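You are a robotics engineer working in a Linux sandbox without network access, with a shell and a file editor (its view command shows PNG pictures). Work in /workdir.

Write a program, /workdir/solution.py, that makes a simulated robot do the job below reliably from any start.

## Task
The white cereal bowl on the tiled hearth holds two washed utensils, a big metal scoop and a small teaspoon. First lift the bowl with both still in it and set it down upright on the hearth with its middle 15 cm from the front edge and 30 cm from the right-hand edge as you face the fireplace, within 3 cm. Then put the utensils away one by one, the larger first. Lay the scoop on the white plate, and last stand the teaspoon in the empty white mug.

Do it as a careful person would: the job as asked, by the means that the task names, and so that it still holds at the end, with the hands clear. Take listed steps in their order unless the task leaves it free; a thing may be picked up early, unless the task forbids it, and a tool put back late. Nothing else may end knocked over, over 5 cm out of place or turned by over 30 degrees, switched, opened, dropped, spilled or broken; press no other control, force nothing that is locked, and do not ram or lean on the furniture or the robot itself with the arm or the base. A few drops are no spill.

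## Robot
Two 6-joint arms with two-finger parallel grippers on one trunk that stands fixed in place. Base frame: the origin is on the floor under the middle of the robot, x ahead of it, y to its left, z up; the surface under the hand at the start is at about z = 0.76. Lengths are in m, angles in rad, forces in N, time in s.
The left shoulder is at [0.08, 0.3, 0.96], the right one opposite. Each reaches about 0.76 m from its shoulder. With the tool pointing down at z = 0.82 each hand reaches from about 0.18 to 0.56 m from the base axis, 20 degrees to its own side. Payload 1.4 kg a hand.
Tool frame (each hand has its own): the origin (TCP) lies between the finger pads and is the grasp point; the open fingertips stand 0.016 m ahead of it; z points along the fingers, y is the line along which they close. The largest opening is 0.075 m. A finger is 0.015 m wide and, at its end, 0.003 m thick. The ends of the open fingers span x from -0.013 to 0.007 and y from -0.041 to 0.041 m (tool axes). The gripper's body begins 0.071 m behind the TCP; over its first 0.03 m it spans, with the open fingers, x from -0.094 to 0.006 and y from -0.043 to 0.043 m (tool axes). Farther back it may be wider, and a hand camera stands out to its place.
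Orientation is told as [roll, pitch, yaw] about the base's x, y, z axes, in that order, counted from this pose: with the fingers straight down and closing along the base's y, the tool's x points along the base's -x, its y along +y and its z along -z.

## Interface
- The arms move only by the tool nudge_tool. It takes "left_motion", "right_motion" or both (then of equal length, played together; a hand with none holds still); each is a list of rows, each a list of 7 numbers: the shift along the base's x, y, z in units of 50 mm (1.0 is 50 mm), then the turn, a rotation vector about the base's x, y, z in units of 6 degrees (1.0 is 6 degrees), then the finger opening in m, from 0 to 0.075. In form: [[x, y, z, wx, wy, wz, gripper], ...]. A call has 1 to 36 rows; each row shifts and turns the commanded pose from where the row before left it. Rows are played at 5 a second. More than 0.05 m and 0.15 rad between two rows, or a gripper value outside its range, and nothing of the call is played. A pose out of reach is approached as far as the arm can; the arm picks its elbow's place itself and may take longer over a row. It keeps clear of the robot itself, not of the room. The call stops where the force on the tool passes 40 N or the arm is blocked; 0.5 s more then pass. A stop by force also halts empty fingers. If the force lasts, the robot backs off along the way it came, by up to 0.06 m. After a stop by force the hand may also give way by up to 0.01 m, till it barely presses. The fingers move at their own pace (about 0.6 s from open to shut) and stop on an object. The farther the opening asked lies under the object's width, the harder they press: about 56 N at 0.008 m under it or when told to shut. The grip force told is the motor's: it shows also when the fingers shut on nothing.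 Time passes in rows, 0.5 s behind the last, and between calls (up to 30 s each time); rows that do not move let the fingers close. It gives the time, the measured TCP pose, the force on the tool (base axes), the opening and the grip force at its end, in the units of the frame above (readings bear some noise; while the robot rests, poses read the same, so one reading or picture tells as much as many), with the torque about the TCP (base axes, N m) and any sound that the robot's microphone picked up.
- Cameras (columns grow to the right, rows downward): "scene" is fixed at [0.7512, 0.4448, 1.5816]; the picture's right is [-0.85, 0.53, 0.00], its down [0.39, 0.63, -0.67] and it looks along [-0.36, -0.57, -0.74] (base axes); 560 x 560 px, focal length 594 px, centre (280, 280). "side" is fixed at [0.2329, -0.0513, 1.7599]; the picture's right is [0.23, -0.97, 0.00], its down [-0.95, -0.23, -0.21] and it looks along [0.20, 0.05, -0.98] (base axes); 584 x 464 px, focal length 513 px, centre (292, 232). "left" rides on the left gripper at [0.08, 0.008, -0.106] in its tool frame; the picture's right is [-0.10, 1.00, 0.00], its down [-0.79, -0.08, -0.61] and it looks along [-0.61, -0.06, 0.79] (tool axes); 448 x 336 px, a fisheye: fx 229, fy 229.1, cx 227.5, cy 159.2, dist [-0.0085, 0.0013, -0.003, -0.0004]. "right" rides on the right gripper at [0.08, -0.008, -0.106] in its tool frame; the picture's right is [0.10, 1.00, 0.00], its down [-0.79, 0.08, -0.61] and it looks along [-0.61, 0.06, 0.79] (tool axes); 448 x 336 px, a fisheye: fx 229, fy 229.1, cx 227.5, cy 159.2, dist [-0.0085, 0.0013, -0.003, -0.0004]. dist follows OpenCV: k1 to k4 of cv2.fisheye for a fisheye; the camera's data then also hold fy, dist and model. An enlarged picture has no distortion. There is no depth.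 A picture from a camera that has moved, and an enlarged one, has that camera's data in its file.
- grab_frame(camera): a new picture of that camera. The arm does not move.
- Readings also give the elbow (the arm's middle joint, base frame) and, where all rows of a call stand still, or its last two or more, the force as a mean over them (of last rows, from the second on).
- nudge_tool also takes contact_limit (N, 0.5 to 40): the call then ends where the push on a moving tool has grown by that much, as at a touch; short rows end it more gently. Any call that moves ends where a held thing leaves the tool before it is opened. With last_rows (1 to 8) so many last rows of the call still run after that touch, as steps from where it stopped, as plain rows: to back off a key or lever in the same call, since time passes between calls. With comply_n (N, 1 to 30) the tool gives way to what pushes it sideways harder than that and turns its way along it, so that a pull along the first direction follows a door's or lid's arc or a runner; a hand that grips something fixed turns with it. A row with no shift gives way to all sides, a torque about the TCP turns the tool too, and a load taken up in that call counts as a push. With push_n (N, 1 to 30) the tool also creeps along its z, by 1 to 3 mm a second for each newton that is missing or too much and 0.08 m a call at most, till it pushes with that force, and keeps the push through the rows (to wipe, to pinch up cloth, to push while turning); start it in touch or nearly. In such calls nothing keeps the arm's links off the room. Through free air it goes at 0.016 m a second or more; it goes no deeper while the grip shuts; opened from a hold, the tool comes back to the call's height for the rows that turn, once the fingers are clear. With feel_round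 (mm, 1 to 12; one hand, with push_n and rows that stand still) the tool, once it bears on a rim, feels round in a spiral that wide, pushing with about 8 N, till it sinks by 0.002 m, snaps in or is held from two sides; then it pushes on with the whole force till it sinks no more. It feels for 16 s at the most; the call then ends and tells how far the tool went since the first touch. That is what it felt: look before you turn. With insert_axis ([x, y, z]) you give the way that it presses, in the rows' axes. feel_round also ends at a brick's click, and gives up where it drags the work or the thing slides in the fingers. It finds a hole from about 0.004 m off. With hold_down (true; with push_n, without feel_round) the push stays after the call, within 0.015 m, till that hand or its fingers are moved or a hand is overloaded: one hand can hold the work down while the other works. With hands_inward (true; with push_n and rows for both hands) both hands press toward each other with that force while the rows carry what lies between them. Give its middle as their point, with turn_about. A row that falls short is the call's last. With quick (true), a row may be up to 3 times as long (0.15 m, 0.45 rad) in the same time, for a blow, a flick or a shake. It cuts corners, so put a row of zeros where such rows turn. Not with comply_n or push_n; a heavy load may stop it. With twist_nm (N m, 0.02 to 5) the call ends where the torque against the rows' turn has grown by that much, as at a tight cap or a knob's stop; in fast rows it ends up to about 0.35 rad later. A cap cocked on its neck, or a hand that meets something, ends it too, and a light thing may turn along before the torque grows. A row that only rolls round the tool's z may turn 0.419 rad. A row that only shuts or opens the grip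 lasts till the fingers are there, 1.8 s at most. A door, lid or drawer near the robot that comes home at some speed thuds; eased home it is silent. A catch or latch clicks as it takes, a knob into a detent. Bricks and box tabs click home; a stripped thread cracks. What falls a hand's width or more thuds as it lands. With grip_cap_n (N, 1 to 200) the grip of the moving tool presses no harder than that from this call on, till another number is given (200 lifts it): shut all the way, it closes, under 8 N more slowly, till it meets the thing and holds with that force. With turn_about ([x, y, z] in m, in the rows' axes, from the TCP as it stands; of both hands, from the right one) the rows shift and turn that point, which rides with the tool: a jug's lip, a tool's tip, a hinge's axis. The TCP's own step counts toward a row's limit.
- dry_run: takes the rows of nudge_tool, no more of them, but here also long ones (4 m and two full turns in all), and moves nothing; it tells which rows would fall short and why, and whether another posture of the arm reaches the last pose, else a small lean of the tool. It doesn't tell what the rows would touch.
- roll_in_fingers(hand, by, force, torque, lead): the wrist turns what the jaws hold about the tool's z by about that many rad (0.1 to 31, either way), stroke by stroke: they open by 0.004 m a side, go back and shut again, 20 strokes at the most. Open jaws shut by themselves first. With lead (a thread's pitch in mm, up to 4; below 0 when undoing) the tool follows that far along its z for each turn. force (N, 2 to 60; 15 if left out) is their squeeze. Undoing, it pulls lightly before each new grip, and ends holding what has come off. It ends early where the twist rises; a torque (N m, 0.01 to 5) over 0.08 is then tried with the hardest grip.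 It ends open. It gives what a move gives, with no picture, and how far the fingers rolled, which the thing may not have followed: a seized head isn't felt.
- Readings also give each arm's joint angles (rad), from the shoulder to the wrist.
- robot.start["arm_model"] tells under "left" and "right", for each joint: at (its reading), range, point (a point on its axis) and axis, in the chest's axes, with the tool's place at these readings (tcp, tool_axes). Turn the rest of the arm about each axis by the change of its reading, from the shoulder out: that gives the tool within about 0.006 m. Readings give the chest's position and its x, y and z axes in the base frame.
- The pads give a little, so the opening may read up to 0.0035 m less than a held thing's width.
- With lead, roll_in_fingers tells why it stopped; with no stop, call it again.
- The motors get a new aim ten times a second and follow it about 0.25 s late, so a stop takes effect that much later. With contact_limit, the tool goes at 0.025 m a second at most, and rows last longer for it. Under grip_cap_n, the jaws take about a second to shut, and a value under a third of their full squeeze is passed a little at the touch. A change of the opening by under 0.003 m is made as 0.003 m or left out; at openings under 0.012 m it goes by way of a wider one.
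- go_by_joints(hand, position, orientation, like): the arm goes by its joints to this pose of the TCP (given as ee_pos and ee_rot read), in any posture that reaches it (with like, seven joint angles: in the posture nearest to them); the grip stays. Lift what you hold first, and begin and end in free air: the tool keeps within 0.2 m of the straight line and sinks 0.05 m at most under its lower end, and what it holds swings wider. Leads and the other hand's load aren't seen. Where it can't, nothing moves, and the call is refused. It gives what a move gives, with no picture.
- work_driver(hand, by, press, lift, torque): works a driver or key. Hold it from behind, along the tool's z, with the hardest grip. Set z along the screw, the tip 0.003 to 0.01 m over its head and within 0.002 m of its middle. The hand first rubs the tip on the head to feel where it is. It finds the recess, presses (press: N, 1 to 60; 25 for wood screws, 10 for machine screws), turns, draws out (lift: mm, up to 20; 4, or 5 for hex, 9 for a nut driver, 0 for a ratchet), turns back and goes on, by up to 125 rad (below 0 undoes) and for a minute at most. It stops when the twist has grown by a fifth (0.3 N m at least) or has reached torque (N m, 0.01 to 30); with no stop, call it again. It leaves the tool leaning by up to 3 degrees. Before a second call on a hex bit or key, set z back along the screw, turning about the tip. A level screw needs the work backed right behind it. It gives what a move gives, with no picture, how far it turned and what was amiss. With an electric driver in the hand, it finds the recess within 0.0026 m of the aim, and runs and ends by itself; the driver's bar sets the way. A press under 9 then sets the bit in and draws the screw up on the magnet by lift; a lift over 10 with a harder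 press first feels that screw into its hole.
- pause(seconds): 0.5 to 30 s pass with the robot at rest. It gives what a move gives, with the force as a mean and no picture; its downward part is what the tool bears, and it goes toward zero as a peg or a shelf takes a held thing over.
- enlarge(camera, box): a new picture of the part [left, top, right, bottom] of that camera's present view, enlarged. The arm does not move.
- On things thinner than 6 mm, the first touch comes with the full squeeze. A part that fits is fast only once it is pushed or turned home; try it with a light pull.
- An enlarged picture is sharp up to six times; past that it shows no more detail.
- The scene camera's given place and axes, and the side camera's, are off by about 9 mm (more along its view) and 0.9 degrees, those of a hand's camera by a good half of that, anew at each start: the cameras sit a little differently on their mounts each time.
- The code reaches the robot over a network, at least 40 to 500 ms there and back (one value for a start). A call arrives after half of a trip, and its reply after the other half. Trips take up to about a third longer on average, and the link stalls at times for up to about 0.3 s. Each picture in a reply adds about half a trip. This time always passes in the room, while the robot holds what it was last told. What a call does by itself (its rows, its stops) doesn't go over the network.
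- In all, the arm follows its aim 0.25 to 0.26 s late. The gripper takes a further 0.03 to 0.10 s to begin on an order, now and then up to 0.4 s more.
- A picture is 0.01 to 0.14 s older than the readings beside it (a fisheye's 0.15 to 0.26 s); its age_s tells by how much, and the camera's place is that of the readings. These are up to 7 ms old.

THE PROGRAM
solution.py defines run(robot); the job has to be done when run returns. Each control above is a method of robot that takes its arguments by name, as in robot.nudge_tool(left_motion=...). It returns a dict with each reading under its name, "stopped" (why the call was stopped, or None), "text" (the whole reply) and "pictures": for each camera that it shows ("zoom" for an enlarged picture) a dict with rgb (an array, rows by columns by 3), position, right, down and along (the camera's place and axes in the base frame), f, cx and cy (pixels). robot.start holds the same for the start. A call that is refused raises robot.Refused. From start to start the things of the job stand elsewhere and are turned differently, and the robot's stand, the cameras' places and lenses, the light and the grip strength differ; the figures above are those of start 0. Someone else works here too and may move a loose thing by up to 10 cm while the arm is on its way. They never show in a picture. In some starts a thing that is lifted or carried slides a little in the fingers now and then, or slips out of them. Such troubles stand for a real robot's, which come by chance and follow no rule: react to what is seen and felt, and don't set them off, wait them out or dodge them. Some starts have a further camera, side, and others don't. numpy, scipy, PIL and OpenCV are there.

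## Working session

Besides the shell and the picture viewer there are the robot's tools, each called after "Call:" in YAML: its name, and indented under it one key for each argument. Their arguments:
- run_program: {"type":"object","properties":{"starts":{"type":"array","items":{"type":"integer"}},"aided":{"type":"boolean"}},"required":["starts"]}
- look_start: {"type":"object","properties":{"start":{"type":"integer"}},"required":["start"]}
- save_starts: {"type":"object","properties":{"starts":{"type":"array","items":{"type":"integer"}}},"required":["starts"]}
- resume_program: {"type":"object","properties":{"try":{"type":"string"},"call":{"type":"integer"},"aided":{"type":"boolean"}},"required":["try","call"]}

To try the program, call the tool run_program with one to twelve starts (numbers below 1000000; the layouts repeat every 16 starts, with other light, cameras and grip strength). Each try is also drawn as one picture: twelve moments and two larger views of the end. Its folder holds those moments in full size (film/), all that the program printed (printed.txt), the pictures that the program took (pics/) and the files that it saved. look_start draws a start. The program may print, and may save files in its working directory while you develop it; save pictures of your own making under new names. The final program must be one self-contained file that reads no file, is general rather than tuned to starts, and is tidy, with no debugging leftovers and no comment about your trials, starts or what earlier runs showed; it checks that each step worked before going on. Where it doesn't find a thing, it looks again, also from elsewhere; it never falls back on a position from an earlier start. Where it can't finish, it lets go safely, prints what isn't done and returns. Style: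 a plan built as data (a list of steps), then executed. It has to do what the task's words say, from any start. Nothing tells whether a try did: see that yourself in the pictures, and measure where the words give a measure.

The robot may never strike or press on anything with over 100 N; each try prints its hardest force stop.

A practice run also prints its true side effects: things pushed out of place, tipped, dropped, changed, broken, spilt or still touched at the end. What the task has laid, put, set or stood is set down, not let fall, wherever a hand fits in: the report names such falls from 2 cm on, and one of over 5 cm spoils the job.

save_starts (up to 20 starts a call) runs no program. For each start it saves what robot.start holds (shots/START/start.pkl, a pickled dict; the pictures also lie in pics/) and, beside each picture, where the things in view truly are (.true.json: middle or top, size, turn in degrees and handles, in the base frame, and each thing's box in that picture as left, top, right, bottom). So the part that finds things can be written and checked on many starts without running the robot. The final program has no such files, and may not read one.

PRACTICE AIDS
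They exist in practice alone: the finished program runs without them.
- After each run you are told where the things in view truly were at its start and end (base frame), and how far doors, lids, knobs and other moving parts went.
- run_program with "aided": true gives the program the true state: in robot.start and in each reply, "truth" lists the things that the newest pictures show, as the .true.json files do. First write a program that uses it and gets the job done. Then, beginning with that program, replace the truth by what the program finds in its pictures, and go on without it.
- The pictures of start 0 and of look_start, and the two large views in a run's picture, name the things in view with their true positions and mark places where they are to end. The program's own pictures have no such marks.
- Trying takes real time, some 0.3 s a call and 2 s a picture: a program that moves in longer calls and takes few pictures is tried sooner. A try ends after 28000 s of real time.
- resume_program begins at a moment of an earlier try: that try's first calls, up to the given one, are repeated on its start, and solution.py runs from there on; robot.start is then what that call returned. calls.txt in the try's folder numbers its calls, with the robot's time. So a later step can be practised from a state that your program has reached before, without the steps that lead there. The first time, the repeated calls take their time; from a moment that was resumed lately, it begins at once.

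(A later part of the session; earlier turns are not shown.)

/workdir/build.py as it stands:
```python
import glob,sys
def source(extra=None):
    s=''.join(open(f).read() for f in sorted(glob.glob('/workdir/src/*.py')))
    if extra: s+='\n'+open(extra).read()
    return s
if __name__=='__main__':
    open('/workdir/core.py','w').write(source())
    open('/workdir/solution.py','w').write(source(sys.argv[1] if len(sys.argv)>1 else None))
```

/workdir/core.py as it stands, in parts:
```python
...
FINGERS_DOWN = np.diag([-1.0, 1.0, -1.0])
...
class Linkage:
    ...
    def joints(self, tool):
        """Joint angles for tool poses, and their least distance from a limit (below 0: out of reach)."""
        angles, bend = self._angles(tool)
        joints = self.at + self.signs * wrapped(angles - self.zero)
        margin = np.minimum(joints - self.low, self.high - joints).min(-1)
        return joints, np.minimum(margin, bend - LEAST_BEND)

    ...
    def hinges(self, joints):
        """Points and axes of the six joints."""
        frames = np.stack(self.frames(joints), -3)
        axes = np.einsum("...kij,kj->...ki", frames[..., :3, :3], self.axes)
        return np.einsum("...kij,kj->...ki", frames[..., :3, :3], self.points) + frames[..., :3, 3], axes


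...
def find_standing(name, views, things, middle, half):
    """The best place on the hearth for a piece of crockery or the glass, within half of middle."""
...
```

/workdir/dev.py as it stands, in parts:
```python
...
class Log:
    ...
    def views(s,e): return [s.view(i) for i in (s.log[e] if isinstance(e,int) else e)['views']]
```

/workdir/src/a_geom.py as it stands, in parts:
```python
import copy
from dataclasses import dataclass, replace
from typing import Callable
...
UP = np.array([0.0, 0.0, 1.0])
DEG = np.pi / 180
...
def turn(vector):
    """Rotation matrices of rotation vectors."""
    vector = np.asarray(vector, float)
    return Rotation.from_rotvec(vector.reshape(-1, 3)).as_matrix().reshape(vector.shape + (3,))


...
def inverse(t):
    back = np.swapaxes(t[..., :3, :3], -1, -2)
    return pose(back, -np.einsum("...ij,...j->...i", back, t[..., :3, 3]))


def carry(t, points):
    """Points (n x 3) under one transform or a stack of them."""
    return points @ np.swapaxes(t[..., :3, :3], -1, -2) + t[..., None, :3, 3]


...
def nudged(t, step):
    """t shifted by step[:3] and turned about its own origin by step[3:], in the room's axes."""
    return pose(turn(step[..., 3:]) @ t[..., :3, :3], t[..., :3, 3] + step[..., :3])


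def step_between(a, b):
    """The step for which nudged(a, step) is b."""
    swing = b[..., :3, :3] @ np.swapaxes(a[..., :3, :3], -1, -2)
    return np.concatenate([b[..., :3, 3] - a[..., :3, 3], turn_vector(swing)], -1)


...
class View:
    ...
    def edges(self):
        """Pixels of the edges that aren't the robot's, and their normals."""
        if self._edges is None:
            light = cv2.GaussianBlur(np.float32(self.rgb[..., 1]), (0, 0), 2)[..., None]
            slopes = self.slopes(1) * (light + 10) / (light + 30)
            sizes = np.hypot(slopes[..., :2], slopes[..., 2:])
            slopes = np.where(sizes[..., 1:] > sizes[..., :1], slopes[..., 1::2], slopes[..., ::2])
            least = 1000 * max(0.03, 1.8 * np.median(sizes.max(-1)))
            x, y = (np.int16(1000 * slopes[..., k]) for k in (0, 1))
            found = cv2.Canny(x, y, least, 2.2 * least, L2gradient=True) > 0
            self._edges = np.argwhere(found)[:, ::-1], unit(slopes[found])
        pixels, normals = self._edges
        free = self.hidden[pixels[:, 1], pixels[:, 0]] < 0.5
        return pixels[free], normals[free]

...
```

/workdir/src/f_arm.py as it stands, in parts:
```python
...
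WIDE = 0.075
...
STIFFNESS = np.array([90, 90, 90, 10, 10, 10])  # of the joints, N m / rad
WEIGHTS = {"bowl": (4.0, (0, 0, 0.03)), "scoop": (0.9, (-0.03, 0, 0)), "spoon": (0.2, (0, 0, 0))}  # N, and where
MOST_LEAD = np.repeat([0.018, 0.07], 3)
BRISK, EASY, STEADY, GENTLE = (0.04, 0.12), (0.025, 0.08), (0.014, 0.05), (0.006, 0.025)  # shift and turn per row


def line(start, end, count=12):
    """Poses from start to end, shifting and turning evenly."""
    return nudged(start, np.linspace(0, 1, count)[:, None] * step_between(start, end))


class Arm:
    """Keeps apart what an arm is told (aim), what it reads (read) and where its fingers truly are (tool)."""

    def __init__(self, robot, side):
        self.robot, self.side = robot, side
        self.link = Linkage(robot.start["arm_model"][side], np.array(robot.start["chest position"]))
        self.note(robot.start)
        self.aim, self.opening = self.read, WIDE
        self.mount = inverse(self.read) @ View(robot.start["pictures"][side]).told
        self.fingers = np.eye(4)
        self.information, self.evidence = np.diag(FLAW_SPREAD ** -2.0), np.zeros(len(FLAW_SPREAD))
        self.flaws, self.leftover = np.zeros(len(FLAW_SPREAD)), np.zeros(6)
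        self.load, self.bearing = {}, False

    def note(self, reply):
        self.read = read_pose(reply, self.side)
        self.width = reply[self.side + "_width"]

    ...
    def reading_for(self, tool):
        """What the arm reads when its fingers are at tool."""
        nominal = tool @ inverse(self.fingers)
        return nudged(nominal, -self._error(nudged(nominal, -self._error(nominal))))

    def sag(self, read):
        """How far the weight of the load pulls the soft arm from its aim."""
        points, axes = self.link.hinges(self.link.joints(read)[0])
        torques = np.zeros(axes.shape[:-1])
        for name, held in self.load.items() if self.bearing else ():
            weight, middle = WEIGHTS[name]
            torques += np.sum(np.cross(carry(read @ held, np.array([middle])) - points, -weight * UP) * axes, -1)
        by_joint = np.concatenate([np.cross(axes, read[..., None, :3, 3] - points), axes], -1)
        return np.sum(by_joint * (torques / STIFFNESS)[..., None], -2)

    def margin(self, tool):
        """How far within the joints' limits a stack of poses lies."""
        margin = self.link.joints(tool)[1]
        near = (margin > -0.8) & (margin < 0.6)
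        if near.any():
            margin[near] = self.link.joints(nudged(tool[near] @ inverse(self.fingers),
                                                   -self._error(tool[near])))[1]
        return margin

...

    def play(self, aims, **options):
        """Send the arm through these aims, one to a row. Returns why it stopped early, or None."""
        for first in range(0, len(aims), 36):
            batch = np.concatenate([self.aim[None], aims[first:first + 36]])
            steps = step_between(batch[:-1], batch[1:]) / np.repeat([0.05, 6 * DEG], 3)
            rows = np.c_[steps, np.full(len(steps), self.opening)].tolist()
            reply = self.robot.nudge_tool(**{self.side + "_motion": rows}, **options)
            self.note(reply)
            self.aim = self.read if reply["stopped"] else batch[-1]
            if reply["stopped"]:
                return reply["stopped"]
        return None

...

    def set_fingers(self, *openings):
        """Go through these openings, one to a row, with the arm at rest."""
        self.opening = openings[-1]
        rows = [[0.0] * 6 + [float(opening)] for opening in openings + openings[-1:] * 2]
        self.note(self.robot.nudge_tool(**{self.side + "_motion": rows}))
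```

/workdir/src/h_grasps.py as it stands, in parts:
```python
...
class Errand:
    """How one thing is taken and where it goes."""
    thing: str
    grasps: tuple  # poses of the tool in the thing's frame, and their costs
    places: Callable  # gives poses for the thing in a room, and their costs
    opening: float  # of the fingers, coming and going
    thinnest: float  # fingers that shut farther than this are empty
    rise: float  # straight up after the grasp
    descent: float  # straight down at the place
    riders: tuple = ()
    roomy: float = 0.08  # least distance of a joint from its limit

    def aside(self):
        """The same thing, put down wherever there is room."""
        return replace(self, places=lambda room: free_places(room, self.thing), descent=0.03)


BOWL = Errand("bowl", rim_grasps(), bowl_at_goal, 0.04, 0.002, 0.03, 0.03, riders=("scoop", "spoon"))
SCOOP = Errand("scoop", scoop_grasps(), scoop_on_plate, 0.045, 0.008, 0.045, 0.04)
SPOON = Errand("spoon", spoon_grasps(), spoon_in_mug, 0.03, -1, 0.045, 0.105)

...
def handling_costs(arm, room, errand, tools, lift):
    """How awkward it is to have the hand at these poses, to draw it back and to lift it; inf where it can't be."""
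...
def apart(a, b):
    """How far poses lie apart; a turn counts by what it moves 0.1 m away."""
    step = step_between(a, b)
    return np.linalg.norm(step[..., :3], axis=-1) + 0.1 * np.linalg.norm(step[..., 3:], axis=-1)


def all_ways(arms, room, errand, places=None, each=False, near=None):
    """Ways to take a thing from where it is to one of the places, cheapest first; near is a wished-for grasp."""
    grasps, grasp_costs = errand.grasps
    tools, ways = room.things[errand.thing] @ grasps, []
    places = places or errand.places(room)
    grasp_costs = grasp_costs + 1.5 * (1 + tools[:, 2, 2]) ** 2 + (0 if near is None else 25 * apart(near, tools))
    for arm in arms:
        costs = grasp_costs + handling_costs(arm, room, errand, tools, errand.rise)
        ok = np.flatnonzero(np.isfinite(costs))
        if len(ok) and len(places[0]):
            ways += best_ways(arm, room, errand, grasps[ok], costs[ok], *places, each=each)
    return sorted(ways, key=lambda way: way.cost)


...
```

```bash
cd /workdir && for r in 013_start0 013_start2 014_start1 014_start3 014_start4 014_start6 014_start7 014_start9 014_start10 014_start17; do echo $r; grep "find_lying spoon" runs/$r/log.txt | head -4 | cut -c1-140; done; grep "glass" runs/01[34]*/log.txt | awk -F: '!s[$1]++' | cut -c1-190
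```

```text
013_start0
[24 t=42]  #20 find_lying spoon v[12, 13] sc0.34 seen0.85 ag0.71 (0.657 -0.079 0.811 hd-85 dip1 up0.40) ERR(-13 -0 -13) yaw5 6s
[58 t=149]  #51 find_lying spoon v[29, 30] sc0.21 seen0.57 ag0.62 (0.453 -0.271 0.817 hd-10 dip-3 up0.06) ERR(-5 -21 -7) yaw13 7s
[96 t=234]  #87 find_lying spoon v[48, 49] sc0.75 seen1.47 ag0.85 (0.455 -0.251 0.823 hd-23 dip-7 up0.99) ERR(-3 -1 -2) yaw-0 7s
[100 t=254]   #92 find_lying spoon v[51, 52, 50] sc0.62 seen1.18 ag0.79 (0.455 -0.251 0.823 hd-23 dip-6 up0.99) ERR(-3 -1 -2) yaw-0 7s
013_start2
[24 t=41]  #20 find_lying spoon v[12, 13] sc0.47 seen1.41 ag0.61 (0.615 -0.003 0.836 hd-80 dip2 up0.37) ERR(40 15 12) yaw10 6s
[60 t=157]  #53 find_lying spoon v[29, 30] sc0.37 seen1.43 ag0.53 (0.438 -0.181 0.831 hd2 dip-9 up-0.37) ERR(-9 66 7) yaw15 6s
[99 t=239]  #90 find_lying spoon v[48, 49] sc0.74 seen1.41 ag0.88 (0.445 -0.248 0.824 hd-12 dip-6 up0.99) ERR(-3 -1 -1) yaw1 6s
[103 t=258]   #95 find_lying spoon v[51, 52, 50] sc0.61 seen1.15 ag0.82 (0.446 -0.248 0.823 hd-12 dip-5 up0.99) ERR(-2 -1 -2) yaw1 7s
014_start1
[24 t=42]  #22 find_lying spoon v[12, 13] sc0.27 seen0.56 ag0.76 (0.672 0.091 0.827 hd-93 dip-1 up-1.00) ERR(1 -2 3) yaw-4 5s
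[61 t=153]  #63 find_lying spoon v[29, 30] sc0.24 seen0.48 ag0.73 (0.459 -0.244 0.820 hd-152 dip-6 up1.00) ERR(-4 -1 -4) yaw1 5s
[96 t=231]  #103 find_lying spoon v[48, 49] sc0.69 seen1.37 ag0.80 (0.460 -0.242 0.822 hd-154 dip-6 up0.99) ERR(-3 -1 -2) yaw-0 
[100 t=238]   #108 find_lying spoon v[51, 52, 50] sc0.81 seen1.39 ag0.85 (0.460 -0.242 0.822 hd-154 dip-6 up0.99) ERR(-2 -1 -2) yaw-0 
014_start3
[24 t=43]  #22 find_lying spoon v[12, 13] sc0.37 seen0.83 ag0.80 (0.745 0.361 0.816 hd-46 dip-10 up0.91) ERR(0 -1 -8) yaw-1 5s
[81 t=183]  #81 find_lying spoon v[49, 50] sc0.24 seen0.41 ag0.85 (0.573 -0.046 0.826 hd-70 dip-3 up-0.97) ERR(-3 -4 1) yaw3 5s
[120 t=268]  #123 find_lying spoon v[66, 67] sc0.27 seen0.54 ag0.77 (0.633 -0.076 0.821 hd6 dip-4 up0.99) ERR(0 -4 -3) yaw2 6s
[139 t=319]  #145 find_lying spoon v[73, 74] sc0.33 seen0.65 ag0.76 (0.633 -0.077 0.823 hd8 dip-6 up0.92) ERR(0 -6 -2) yaw4 
014_start4
[24 t=49]  #20 find_lying spoon v[12, 13] sc0.28 seen1.18 ag0.43 (0.758 0.153 0.836 hd-82 dip7 up-0.80) ERR(41 17 12) yaw8 5s
[62 t=178]  #55 find_lying spoon v[29, 30] sc0.29 seen0.98 ag0.55 (0.546 -0.237 0.830 hd-152 dip13 up0.80) ERR(38 -38 6) yaw14 5s
[98 t=262]  #89 find_lying spoon v[48, 49] sc0.70 seen1.45 ag0.80 (0.505 -0.199 0.822 hd-164 dip-4 up0.92) ERR(-3 -0 -3) yaw2 5s
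[134 t=345]  #121 find_lying spoon v[67, 68] sc0.58 seen1.27 ag0.78 (0.496 -0.230 0.805 hd100 dip28 up0.87) ERR(-4 -3 -3) yaw-0 6s
014_start6
[24 t=42]  #22 find_lying spoon v[12, 13] sc0.19 seen0.47 ag0.62 (0.749 -0.011 0.822 hd-81 dip5 up0.83) ERR(41 16 -2) yaw8 5s
[105 t=217]  #108 find_lying spoon v[69, 70] sc0.42 seen1.48 ag0.50 (0.657 0.029 0.850 hd-13 dip7 up-0.78) ERR(11 51 28) yaw16 6s
[124 t=263]  #129 find_lying spoon v[76, 77] sc0.35 seen1.49 ag0.45 (0.644 0.037 0.844 hd-8 dip9 up0.78) ERR(-4 63 28) yaw20 6s
[143 t=315]  #151 find_lying spoon v[83, 84] sc0.37 seen1.53 ag0.47 (0.659 0.022 0.848 hd-9 dip3 up-0.78) ERR(15 51 32) yaw19 5s
014_start7
[24 t=46]  #22 find_lying spoon v[12, 13] sc0.26 seen0.48 ag0.80 (0.653 -0.090 0.817 hd-84 dip-9 up0.98) ERR(-9 -2 -7) yaw7 6s
[59 t=171]  #60 find_lying spoon v[29, 30] sc0.30 seen0.62 ag0.74 (0.439 -0.260 0.817 hd-49 dip-8 up0.96) ERR(-11 -7 -7) yaw12 
[99 t=248]  #104 find_lying spoon v[48, 49] sc0.75 seen1.39 ag0.88 (0.447 -0.254 0.822 hd-61 dip-3 up0.99) ERR(-3 -1 -3) yaw0 
[103 t=257]   #109 find_lying spoon v[51, 52, 50] sc0.85 seen1.56 ag0.82 (0.447 -0.253 0.824 hd-61 dip-4 up0.99) ERR(-3 -0 -1) yaw0 
014_start9
[24 t=46]  #22 find_lying spoon v[12, 13] sc0.31 seen0.52 ag0.87 (0.719 -0.078 0.818 hd-94 dip-9 up0.99) ERR(1 -2 -6) yaw-4 5s
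[61 t=171]  #64 find_lying spoon v[29, 30] sc0.32 seen0.57 ag0.81 (0.400 -0.311 0.820 hd-148 dip-5 up0.99) ERR(-1 -3 -5) yaw-1 
[97 t=249]  #106 find_lying spoon v[48, 49] sc0.78 seen1.49 ag0.84 (0.400 -0.308 0.823 hd-145 dip-6 up0.96) ERR(-3 -0 -2) yaw2 
[101 t=259]   #111 find_lying spoon v[51, 52, 50] sc0.88 seen1.53 ag0.84 (0.400 -0.308 0.823 hd-146 dip-5 up0.97) ERR(-3 -1 -2) yaw1 
014_start10
[24 t=45]  #23 find_lying spoon v[12, 13] sc0.30 seen0.59 ag0.78 (0.691 0.452 0.825 hd-43 dip-4 up1.00) ERR(-2 -4 1) yaw2 5s
[58 t=162]  #63 find_lying spoon v[29, 30] sc0.24 seen1.40 ag0.37 (0.610 0.006 0.837 hd-108 dip2 up0.80) ERR(41 -8 13) yaw13 5s
[94 t=244]  #106 find_lying spoon v[48, 49] sc0.81 seen1.48 ag0.83 (0.567 0.011 0.823 hd-120 dip-5 up0.98) ERR(-2 -3 -2) yaw1 
[98 t=255]   #111 find_lying spoon v[51, 52, 50] sc0.86 seen1.68 ag0.77 (0.567 0.012 0.823 hd-120 dip-6 up0.98) ERR(-1 -2 -2) yaw1 
014_start17
[24 t=45]  #22 find_lying spoon v[12, 13] sc0.35 seen0.80 ag0.68 (0.660 0.104 0.829 hd-83 dip1 up-1.00) ERR(-7 -0 5) yaw7 5s
[62 t=176]  #64 find_lying spoon v[29, 30] sc0.24 seen0.82 ag0.51 (0.454 -0.226 0.835 hd-125 dip2 up-0.92) ERR(-10 10 11) yaw16 5s
[98 t=264]  #107 find_lying spoon v[48, 49] sc0.63 seen1.37 ag0.79 (0.462 -0.234 0.829 hd-140 dip-5 up-0.87) ERR(-3 1 4) yaw1 
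[102 t=273]   #112 find_lying spoon v[51, 52, 50] sc0.44 seen0.79 ag0.80 (0.464 -0.235 0.824 hd-139 dip-0 up-0.97) ERR(-1 0 -1) yaw2 
runs/013_start0/log.txt:[18 t=42]  #13 find_standing glass v[0, 1, 2, 3, 4, 5, 6, 7] sc0.22 seen2.50 ag0.25 (0.994 -0.467 0.760 hd0 dip-0 up1.00) ERR(324 -166 0) 7s
runs/013_start2/log.txt:[18 t=41]  #13 find_standing glass v[0, 1, 2, 3, 4, 5, 6, 7] sc0.38 seen5.18 ag0.23 (0.655 -0.298 0.760 hd0 dip-0 up1.00) ERR(-3 -1 0) 7s
runs/013_start9/log.txt:[18 t=46]  #13 find_standing glass v[0, 1, 2, 3, 4, 5, 6, 7] sc0.41 seen4.65 ag0.25 (0.607 -0.355 0.760 hd0 dip-0 up1.00) ERR(-3 0 0) 7s
runs/014_start1/log.txt:[18 t=42]  #13 find_standing glass v[0, 1, 2, 3, 4, 5, 6, 7] sc0.38 seen5.20 ag0.23 (0.670 -0.296 0.760 hd0 dip-0 up1.00) ERR(-5 -2 0) 8s
runs/014_start10/log.txt:[18 t=45]  #13 find_standing glass v[0, 1, 2, 3, 4, 5, 6, 7] sc0.46 seen4.69 ag0.26 (0.749 0.122 0.760 hd0 dip-0 up1.00) ERR(-3 -1 0) 8s
runs/014_start17/log.txt:[18 t=45]  #13 find_standing glass v[0, 1, 2, 3, 4, 5, 6, 7] sc0.33 seen5.04 ag0.22 (0.668 -0.285 0.760 hd0 dip-0 up1.00) ERR(-4 -3 0) 8s
runs/014_start3/log.txt:[18 t=43]  #13 find_standing glass v[0, 1, 2, 3, 4, 5, 6, 7] sc0.54 seen4.65 ag0.28 (0.815 0.040 0.760 hd0 dip-0 up1.00) ERR(-2 -2 0) 9s
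runs/014_start4/log.txt:[18 t=49]  #13 find_standing glass v[0, 1, 2, 3, 4, 5, 6, 7] sc0.14 seen1.66 ag0.24 (1.206 -0.532 0.760 hd0 dip-0 up1.00) ERR(489 -283 0) 8s
runs/014_start6/log.txt:[18 t=42]  #13 find_standing glass v[0, 1, 2, 3, 4, 5, 6, 7] sc0.26 seen5.42 ag0.20 (0.706 -0.345 0.760 hd0 dip-0 up1.00) ERR(-4 0 0) 9s
runs/014_start7/log.txt:[18 t=46]  #13 find_standing glass v[0, 1, 2, 3, 4, 5, 6, 7] sc0.44 seen5.39 ag0.24 (0.655 -0.306 0.760 hd0 dip-0 up1.00) ERR(-3 -1 0) 9s
runs/014_start9/log.txt:[18 t=46]  #13 find_standing glass v[0, 1, 2, 3, 4, 5, 6, 7] sc0.46 seen4.66 ag0.26 (0.607 -0.355 0.760 hd0 dip-0 up1.00) ERR(-3 -0 0) 8s
```

```bash
cd /workdir && cat t_salt.py; ls runs/012_start22 runs/010_start18 | head -30; ls *.py *.pkl 2>/dev/null | tr '\n' ' '
```

```text
from dev import *; import sys
for run in sys.argv[1:]:
    L=Log(run); last=None
    for i,v in L.raw.items():
        t=v['truth'].get('salt shaker')
        if t and (last is None or np.abs(np.subtract(t['centre'],last)).max()>0.002): last=t['centre']; print(run,'view',i,'call',v['n'],t['centre'],t['size'])
runs/010_start18:
calls.txt
film
film.png
log.pkl
log.txt
pics
printed.txt
solution.py

runs/012_start22:
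calls.txt
film
film.png
printed.txt
solution.py
build.py core.py dbg.py dev.py exp1.py exp2.py exp3.py exp3_body.py exp4.py exp4_body.py exp_block.py hand_loc.pkl mont.py scoopfit.pkl shapeviews.pkl show.py solution.py t_balls.py t_balls2.py t_cal.py t_clut.py t_edge.py t_feas.py t_find.py t_find2.py t_fing.py t_fing2.py t_fit.py t_grid.py t_h2.py t_hand.py t_hearth.py t_kin.py t_lag.py t_list.py t_mem.py t_model.py t_out.py t_plan.py t_pose.py t_prof.py t_q.py t_re.py t_sagopt.py t_salt.py t_shape.py t_shape2.py t_show.py t_sight.py t_stat.py t_stiff.py t_sv.py t_v.py t_x.py 
```

```bash
cd /workdir && python show.py 014_start4 20 55 && cp v/a.png v/b.png && python show.py 014_start6 22 108 && python -c "
import cv2,numpy as np
cv2.imwrite('v/a.png',np.vstack([cv2.imread('v/b.png'),cv2.imread('v/a.png')]))"
```

```text
(no output)
```

View /workdir/v/a.png

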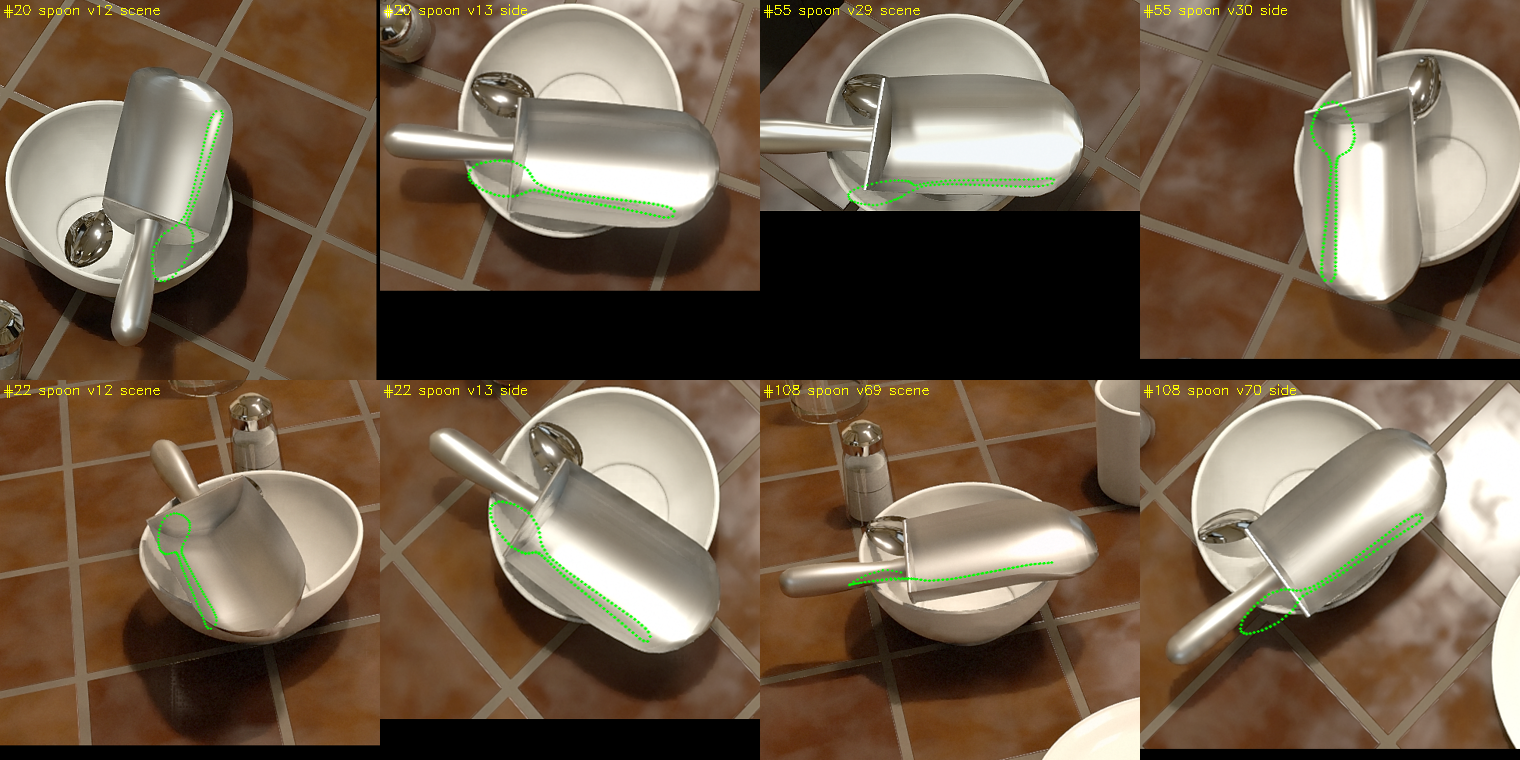

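```bash
cd /workdir && cat > t_glass.py <<'E'
from dev import *; from core import *; import sys,time; from t_re import err
for run in sys.argv[1:]:
    L=Log(run); e=next(e for e in L.log if e['tag']=='find_standing' and e['name']=='glass'); vs=L.views(e); out=run
    for cams in (('scene','side'),('scene',),('scene','left','right')):
        V=[v for v in vs if v.camera in cams]; t=time.time()
        r=find_standing('glass',V,e['things'],(0.55,0),0.65)
        r2=find_standing('glass',V,dict(e['things'],shaker=r.at),(0.55,0),0.65)
        out+=f" | {r.score:.2f}/{r.agrees:.2f} {err('glass',r.at,e)} 2nd {r2.score:.2f}/{r2.agrees:.2f} {err('glass',r2.at,e)}"
    print(out,flush=True)
E
python build.py; (OMP_NUM_THREADS=1 python t_glass.py 013_start0 014_start1 014_start10 014_start17 014_start3 > /tmp/a.txt & OMP_NUM_THREADS=1 python t_glass.py 014_start4 014_start6 014_start7 014_start9 > /tmp/b.txt; wait); cat /tmp/a.txt /tmp/b.txt
```

```text
013_start0 | 0.33/0.37 (-4 1 0) 2nd 0.12/0.40 (-692 -98 0) | 0.20/0.42 (-5 -5 0) 2nd 0.12/0.40 (-692 -98 0) | 0.13/0.41 (-692 -98 0) 2nd 0.14/0.19 (-4 -2 0)
014_start1 | 0.29/0.36 (-5 -2 0) 2nd 0.13/0.76 (256 588 0) | 0.18/0.40 (-4 -2 0) 2nd 0.10/0.39 (-748 636 0) | 0.27/0.22 (-4 -2 0) 2nd 0.13/0.25 (482 -355 0)
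014_start10 | 0.39/0.41 (-3 -2 0) 2nd 0.12/0.30 (345 104 0) | 0.26/0.49 (-3 -1 0) 2nd 0.04/0.26 (-833 270 0) | 0.34/0.25 (-4 -1 0) 2nd 0.33/0.29 (338 113 0)
014_start17 | 0.32/0.42 (-4 -1 0) 2nd 0.12/0.33 (170 797 0) | 0.16/0.57 (-4 -1 0) 2nd 0.13/0.40 (-713 -79 0) | 0.13/0.40 (-713 -80 0) 2nd 0.18/0.20 (-4 -3 0)
014_start3 | 0.30/0.36 (-1 -1 0) 2nd 0.14/0.31 (145 527 0) | 0.21/0.42 (-1 1 0) 2nd 0.09/0.32 (144 527 0) | 0.38/0.26 (-1 -1 0) 2nd 0.29/0.24 (342 111 0)
014_start4 | 0.18/0.42 (-3 -4 0) 2nd 0.11/0.62 (-721 -105 0) | 0.11/0.37 (-746 639 0) 2nd 0.04/0.21 (-210 396 0) | 0.14/0.24 (489 -283 0) 2nd 0.11/0.37 (-746 639 0)
014_start6 | 0.31/0.36 (-4 0 0) 2nd 0.12/0.36 (-768 -127 0) | 0.18/0.41 (-2 -8 0) 2nd 0.13/0.41 (-767 -126 0) | 0.15/0.26 (323 -160 0) 2nd 0.13/0.41 (-768 -127 0)
014_start7 | 0.60/0.56 (-3 -0 0) 2nd 0.10/0.36 (-660 708 0) | 0.34/0.62 (-2 1 0) 2nd 0.10/0.36 (-660 708 0) | 0.19/0.24 (319 -168 0) 2nd 0.16/0.19 (-2 -1 0)
014_start9 | 0.45/0.45 (-3 -0 0) 2nd 0.11/0.41 (258 584 0) | 0.32/0.59 (-3 -1 0) 2nd 0.11/0.36 (-621 730 0) | 0.33/0.24 (-3 -0 0) 2nd 0.18/0.26 (432 -209 0)
```

```bash
cd /workdir && cp -r src src_014 && python - <<'E'
import re
def sub(f,a,b,n=1):
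    s=open(f).read(); assert s.count(a)>=1,(f,a); assert n!=1 or s.count(a)==1,(f,a,s.count(a)); open(f,'w').write(s.replace(a,b))
f='src/f_arm.py'
s=open(f).read()
i=s.index('    def sag(self, read):'); j=s.index('    def margin(self, tool):')
s=s[:i]+'''    def sag(self, read, load=None):
        """How far the weight of a load (by default the one it bears) pulls the soft arm from its aim."""
        points, axes = self.link.hinges(self.link.joints(read)[0])
        torques = np.zeros(axes.shape[:-1])
        for name, held in (load or self.load).items() if load or self.bearing else ():
            weight, middle = WEIGHTS[name]
            torques += np.sum(np.cross(carry(read @ held, np.array([middle])) - points, -weight * UP) * axes, -1)
        by_joint = np.concatenate([np.cross(axes, read[..., None, :3, 3] - points), axes], -1)
        return np.sum(by_joint * (torques / STIFFNESS)[..., None], -2)

'''+s[j:]
i=s.index('    def play(self'); j=s.index('    def set_fingers')
s=s[:i]+'''    def play(self, aims):
        """Send the arm through these aims, one to a row. Returns why it stopped early, or None."""
        steps = step_between(np.r_[[self.aim], aims[:-1]], aims) / np.repeat([0.05, 6 * DEG], 3)
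        rows = np.c_[steps, np.full(len(steps), self.opening)].tolist()
        reply = self.robot.nudge_tool(**{self.side + "_motion": rows})
        self.note(reply)
        self.aim = aims[-1]
        if reply["stopped"]:
            self.dropped |= "left the tool" in reply["stopped"]
            self.bearing &= not self.dropped
            self.aim_anew(reply[self.side + "_joint angles"])
        return reply["stopped"]

    def aim_anew(self, joints):
        """After a stop the aim is no longer known: set one that holds the arm where it is."""
        lag = -self.sag(self.read)
        self.aim, self.slack = nudged(self.read, lag - excess(lag)), np.zeros(6)
        angles = Rotation.from_matrix(self.aim[:3, :3] @ FINGERS_DOWN).as_euler("xyz")
        with contextlib.suppress(self.robot.Refused):
            self.note(self.robot.go_by_joints(hand=self.side, position=self.aim[:3, 3].tolist(),
                                              orientation=angles.tolist(), like=list(joints)))

    def follow(self, path, pace, keep_lead=False):
        """Move the fingers along a path that begins about where they are, easing in and out.

        The aim runs ahead of the soft arm; keep_lead keeps that lead, for a move that goes on the same way.
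        At the end the aim falls back as far as the arm may lag at rest; the joints' friction holds it there.
        """
        reads = self.reading_for(path)
        aims = nudged(reads, -self.sag(reads))
        lead = (step_between(self.read, self.aim) + self.slack + self.sag(self.read)) * keep_lead
        fade = np.linspace(1, 0, len(aims))[:, None]
        aims = nudged(aims, fade * step_between(aims[0], self.aim) + (1 - fade) * np.clip(lead, -MOST_LEAD, MOST_LEAD))
        steps = step_between(aims[:-1], aims[1:])
        effort = np.max(sizes(steps) / pace, -1) + 1e-9
        if effort.sum() > 28:
            half = len(path) // 2
            return self.follow(path[:half + 1], pace) or self.follow(path[half:], pace)
        rows = np.arange(1, int(effort.sum()) + 5)
        speed = np.minimum(np.minimum(rows, rows[::-1]) / 4, 1)
        stops = np.interp(np.cumsum(speed) / speed.sum() * effort.sum(), np.r_[0, np.cumsum(effort)],
                          np.arange(len(aims)))
        whole = np.minimum(stops.astype(int), len(steps) - 1)
        aims = nudged(aims[whole], steps[whole] * (stops - whole)[:, None])
        self.slack = excess(step_between(reads[-1], aims[-1]))
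        if self.slack.any():
            aims = np.r_[aims, line(aims[-1], nudged(aims[-1], -self.slack), 4)]
        return self.play(aims)

    def miss(self, tool):
        """Distance from a pose; a turn counts by what it moves 0.1 m away."""
        return np.max(sizes(step_between(self.tool, tool)) * [1, 0.1])

    def reach(self, tool, within):
        """Go straight to a pose, making up on the way for what the arm trails."""
        way = line(self.tool, tool)
        short = np.clip(1 - 0.015 / max(self.miss(tool), 1e-6), 0, 1)
        stop = self.follow(line(way[0], way[int(short * 11)]), GENTLE) if short > 0.3 else None
        for _ in range(3):
            if stop or self.miss(tool) < within:
                break
            stop = self.follow(line(self.tool, tool), GENTLE, keep_lead=True)
        return stop

'''+s[j:]
s=s.replace('''MOST_LEAD = np.repeat([0.018, 0.07], 3)
''','''MOST_LEAD = np.repeat([0.018, 0.07], 3)
MOST_LAG = (0.058, 0.165)  # an arm that rests much farther than this from its aim counts as blocked
''').replace('''class Arm:
''','''def sizes(step):
    """Length of the shift and angle of the turn."""
    return np.linalg.norm(step.reshape(step.shape[:-1] + (2, 3)), axis=-1)


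def excess(lag):
    """The part of a lag that is more than the arm may rest with."""
    return lag * (1 - 1 / max(1, *sizes(lag) / MOST_LAG))


class Arm:
''').replace('''        self.aim, self.opening = self.read, WIDE
''','''        self.aim, self.slack, self.opening = self.read, np.zeros(6), WIDE
''').replace('''        self.load, self.bearing = {}, False
''','''        self.hold({})

    def hold(self, load):
        """Reckon with these things in the hand (name: pose in the tool frame)."""
        self.load, self.bearing, self.dropped = load, bool(load), False
''')
open(f,'w').write(s)
sub('src/a_geom.py','import copy\n','import contextlib\nimport copy\n')
sub('src/a_geom.py','''            sizes = np.hypot(slopes[..., :2], slopes[..., 2:])
            slopes = np.where(sizes[..., 1:] > sizes[..., :1], slopes[..., 1::2], slopes[..., ::2])
            least = 1000 * max(0.03, 1.8 * np.median(sizes.max(-1)))''','''            heights = np.hypot(slopes[..., :2], slopes[..., 2:])
            slopes = np.where(heights[..., 1:] > heights[..., :1], slopes[..., 1::2], slopes[..., ::2])
            least = 1000 * max(0.03, 1.8 * np.median(heights.max(-1)))''')

f='src/h_grasps.py'
sub(f,'''    step = step_between(a, b)
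    return np.linalg.norm(step[..., :3], axis=-1) + 0.1 * np.linalg.norm(step[..., 3:], axis=-1)
''','''    return sizes(step_between(a, b)) @ [1, 0.1]
''')
sub(f,'''        costs = grasp_costs + handling_costs(arm, room, errand, tools, errand.rise)
''','''        costs = grasp_costs + handling_costs(arm, room, errand, tools, errand.rise)
        if errand.thing == "bowl":
            costs += 40 * np.maximum(sizes(arm.sag(tools, {"bowl": inverse(grasps)}))[:, 1] - 0.11, 0)
''')
sub(f,'''    riders: tuple = ()
''','''    onto: str = None  # the crockery that takes it
    riders: tuple = ()
''')
sub(f,'''0.045, 0.008, 0.045, 0.04)''','''0.045, 0.008, 0.045, 0.04, onto="plate")''')
sub(f,'''0.03, -1, 0.045, 0.105)''','''0.03, -1, 0.045, 0.105, onto="mug")''')
E
grep -n "options\|\.reach(" src/*.py | cut -c1-160; cat t_plan.py | head -30
```

```text
src/l_watch.py:59:        options = []
src/l_watch.py:66:            options.append((costs.min(), tools[costs.argmin()], arm))
src/l_watch.py:67:        cost, tool, arm = min(options, key=lambda option: option[0])
src/m_job.py:60:        stop = arm.reach(backed_off(grasp, STANDOFF - 0.02), within=0.004) or arm.reach(grasp, within=0.002)
src/m_job.py:124:        stop = arm.reach(shifted(tool, 0.85 * errand.descent * UP), within=0.004)
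src/m_job.py:125:        stop = stop or arm.reach(shifted(tool, 0.002 * UP), within=0.003)
src/m_job.py:145:                arm.reach(shifted(arm.tool, 0.02 * UP), within=0.01)
from dev import *; from core import *; import time,sys
np.set_printoptions(precision=2,suppress=True,linewidth=170)
TS,_=pickle.load(open('scoopfit.pkl','rb'))
SC=inverse(pose(np.eye(3),[0.604,-0.02,0.76]))@TS
SP=pose(turn(-np.pi/2*UP),[0,-0.001,0.064])
def true_room(T,W=np.eye(4)):
    o,a=hearth_true(T); H=W@pose(turn(a*UP),np.r_[o,0.76]); room=Room()
    B0=W@pose(turn(a*UP),np.r_[T['cereal bowl']['centre'][:2],0.76]); my=T['mug']['yaw']*DEG
    room.things=dict(bowl=B0,scoop=B0@SC,spoon=B0@SP,mug=W@pose(turn(my*UP),np.r_[T['mug']['centre'][:2],0.76]-0.0185*heading(my)),plate=W@pose(np.eye(3),np.r_[T['side plate']['centre'][:2],0.76]))
    hc=lambda u,v:carry(H,np.array([[u,v,0]]))[0,:2]
    cyl=[(hc(0.36,0.25),0.04,0.852),(carry(B0,np.array([[-0.02,-0.14,0]]))[0,:2],0.021,0.848),(hc(0.465,1.087),0.12,0.889),(hc(0.611,0.832),0.032,0.89)]
    X=np.stack(np.meshgrid(*[np.arange(l,h+1e-6,Room.CELL) for l,h in zip(Room.LOW,Room.HIGH)],indexing='ij'),-1)
    room.clutter=np.min([np.hypot(np.maximum(np.linalg.norm(X[...,:2]-c,axis=-1)-r,0),np.maximum(X[...,2]-top,0)) for c,r,top in cyl],0).astype(np.float32)
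    return room,H
class Rb: pass
def desc(w,room,e):
    T=room.things[e.thing]@w.grasp; P=w.place@w.grasp
    return f"{w.arm.side[0]} {w.cost:.2f} z{T[:3,2]}->{P[:3,2]} at{w.grasp[:3,3]*100}"
if __name__=='__main__':
  for s in map(int,sys.argv[1:]):
    rb=Rb(); rb.start=shot(s); arms=[Arm(rb,k) for k in('left','right')]; room,H=true_room(truth(s)); t=time.time()
    ways=all_ways(arms,room,BOWL,bowl_places(room,H),each=True); print('==',s,len(ways),round(time.time()-t,1)); best=(np.inf,)
    seen={}
    for w in ways:
        if w.cost+0.5>best[0]: break
        key=w.place.tobytes()
        if key in seen: continue
        seen[key]=1
        r1=after_errand(room,BOWL,w.place); a=all_ways(arms,r1,SCOOP,scoop_places(r1,H))
        if not a: continue
```

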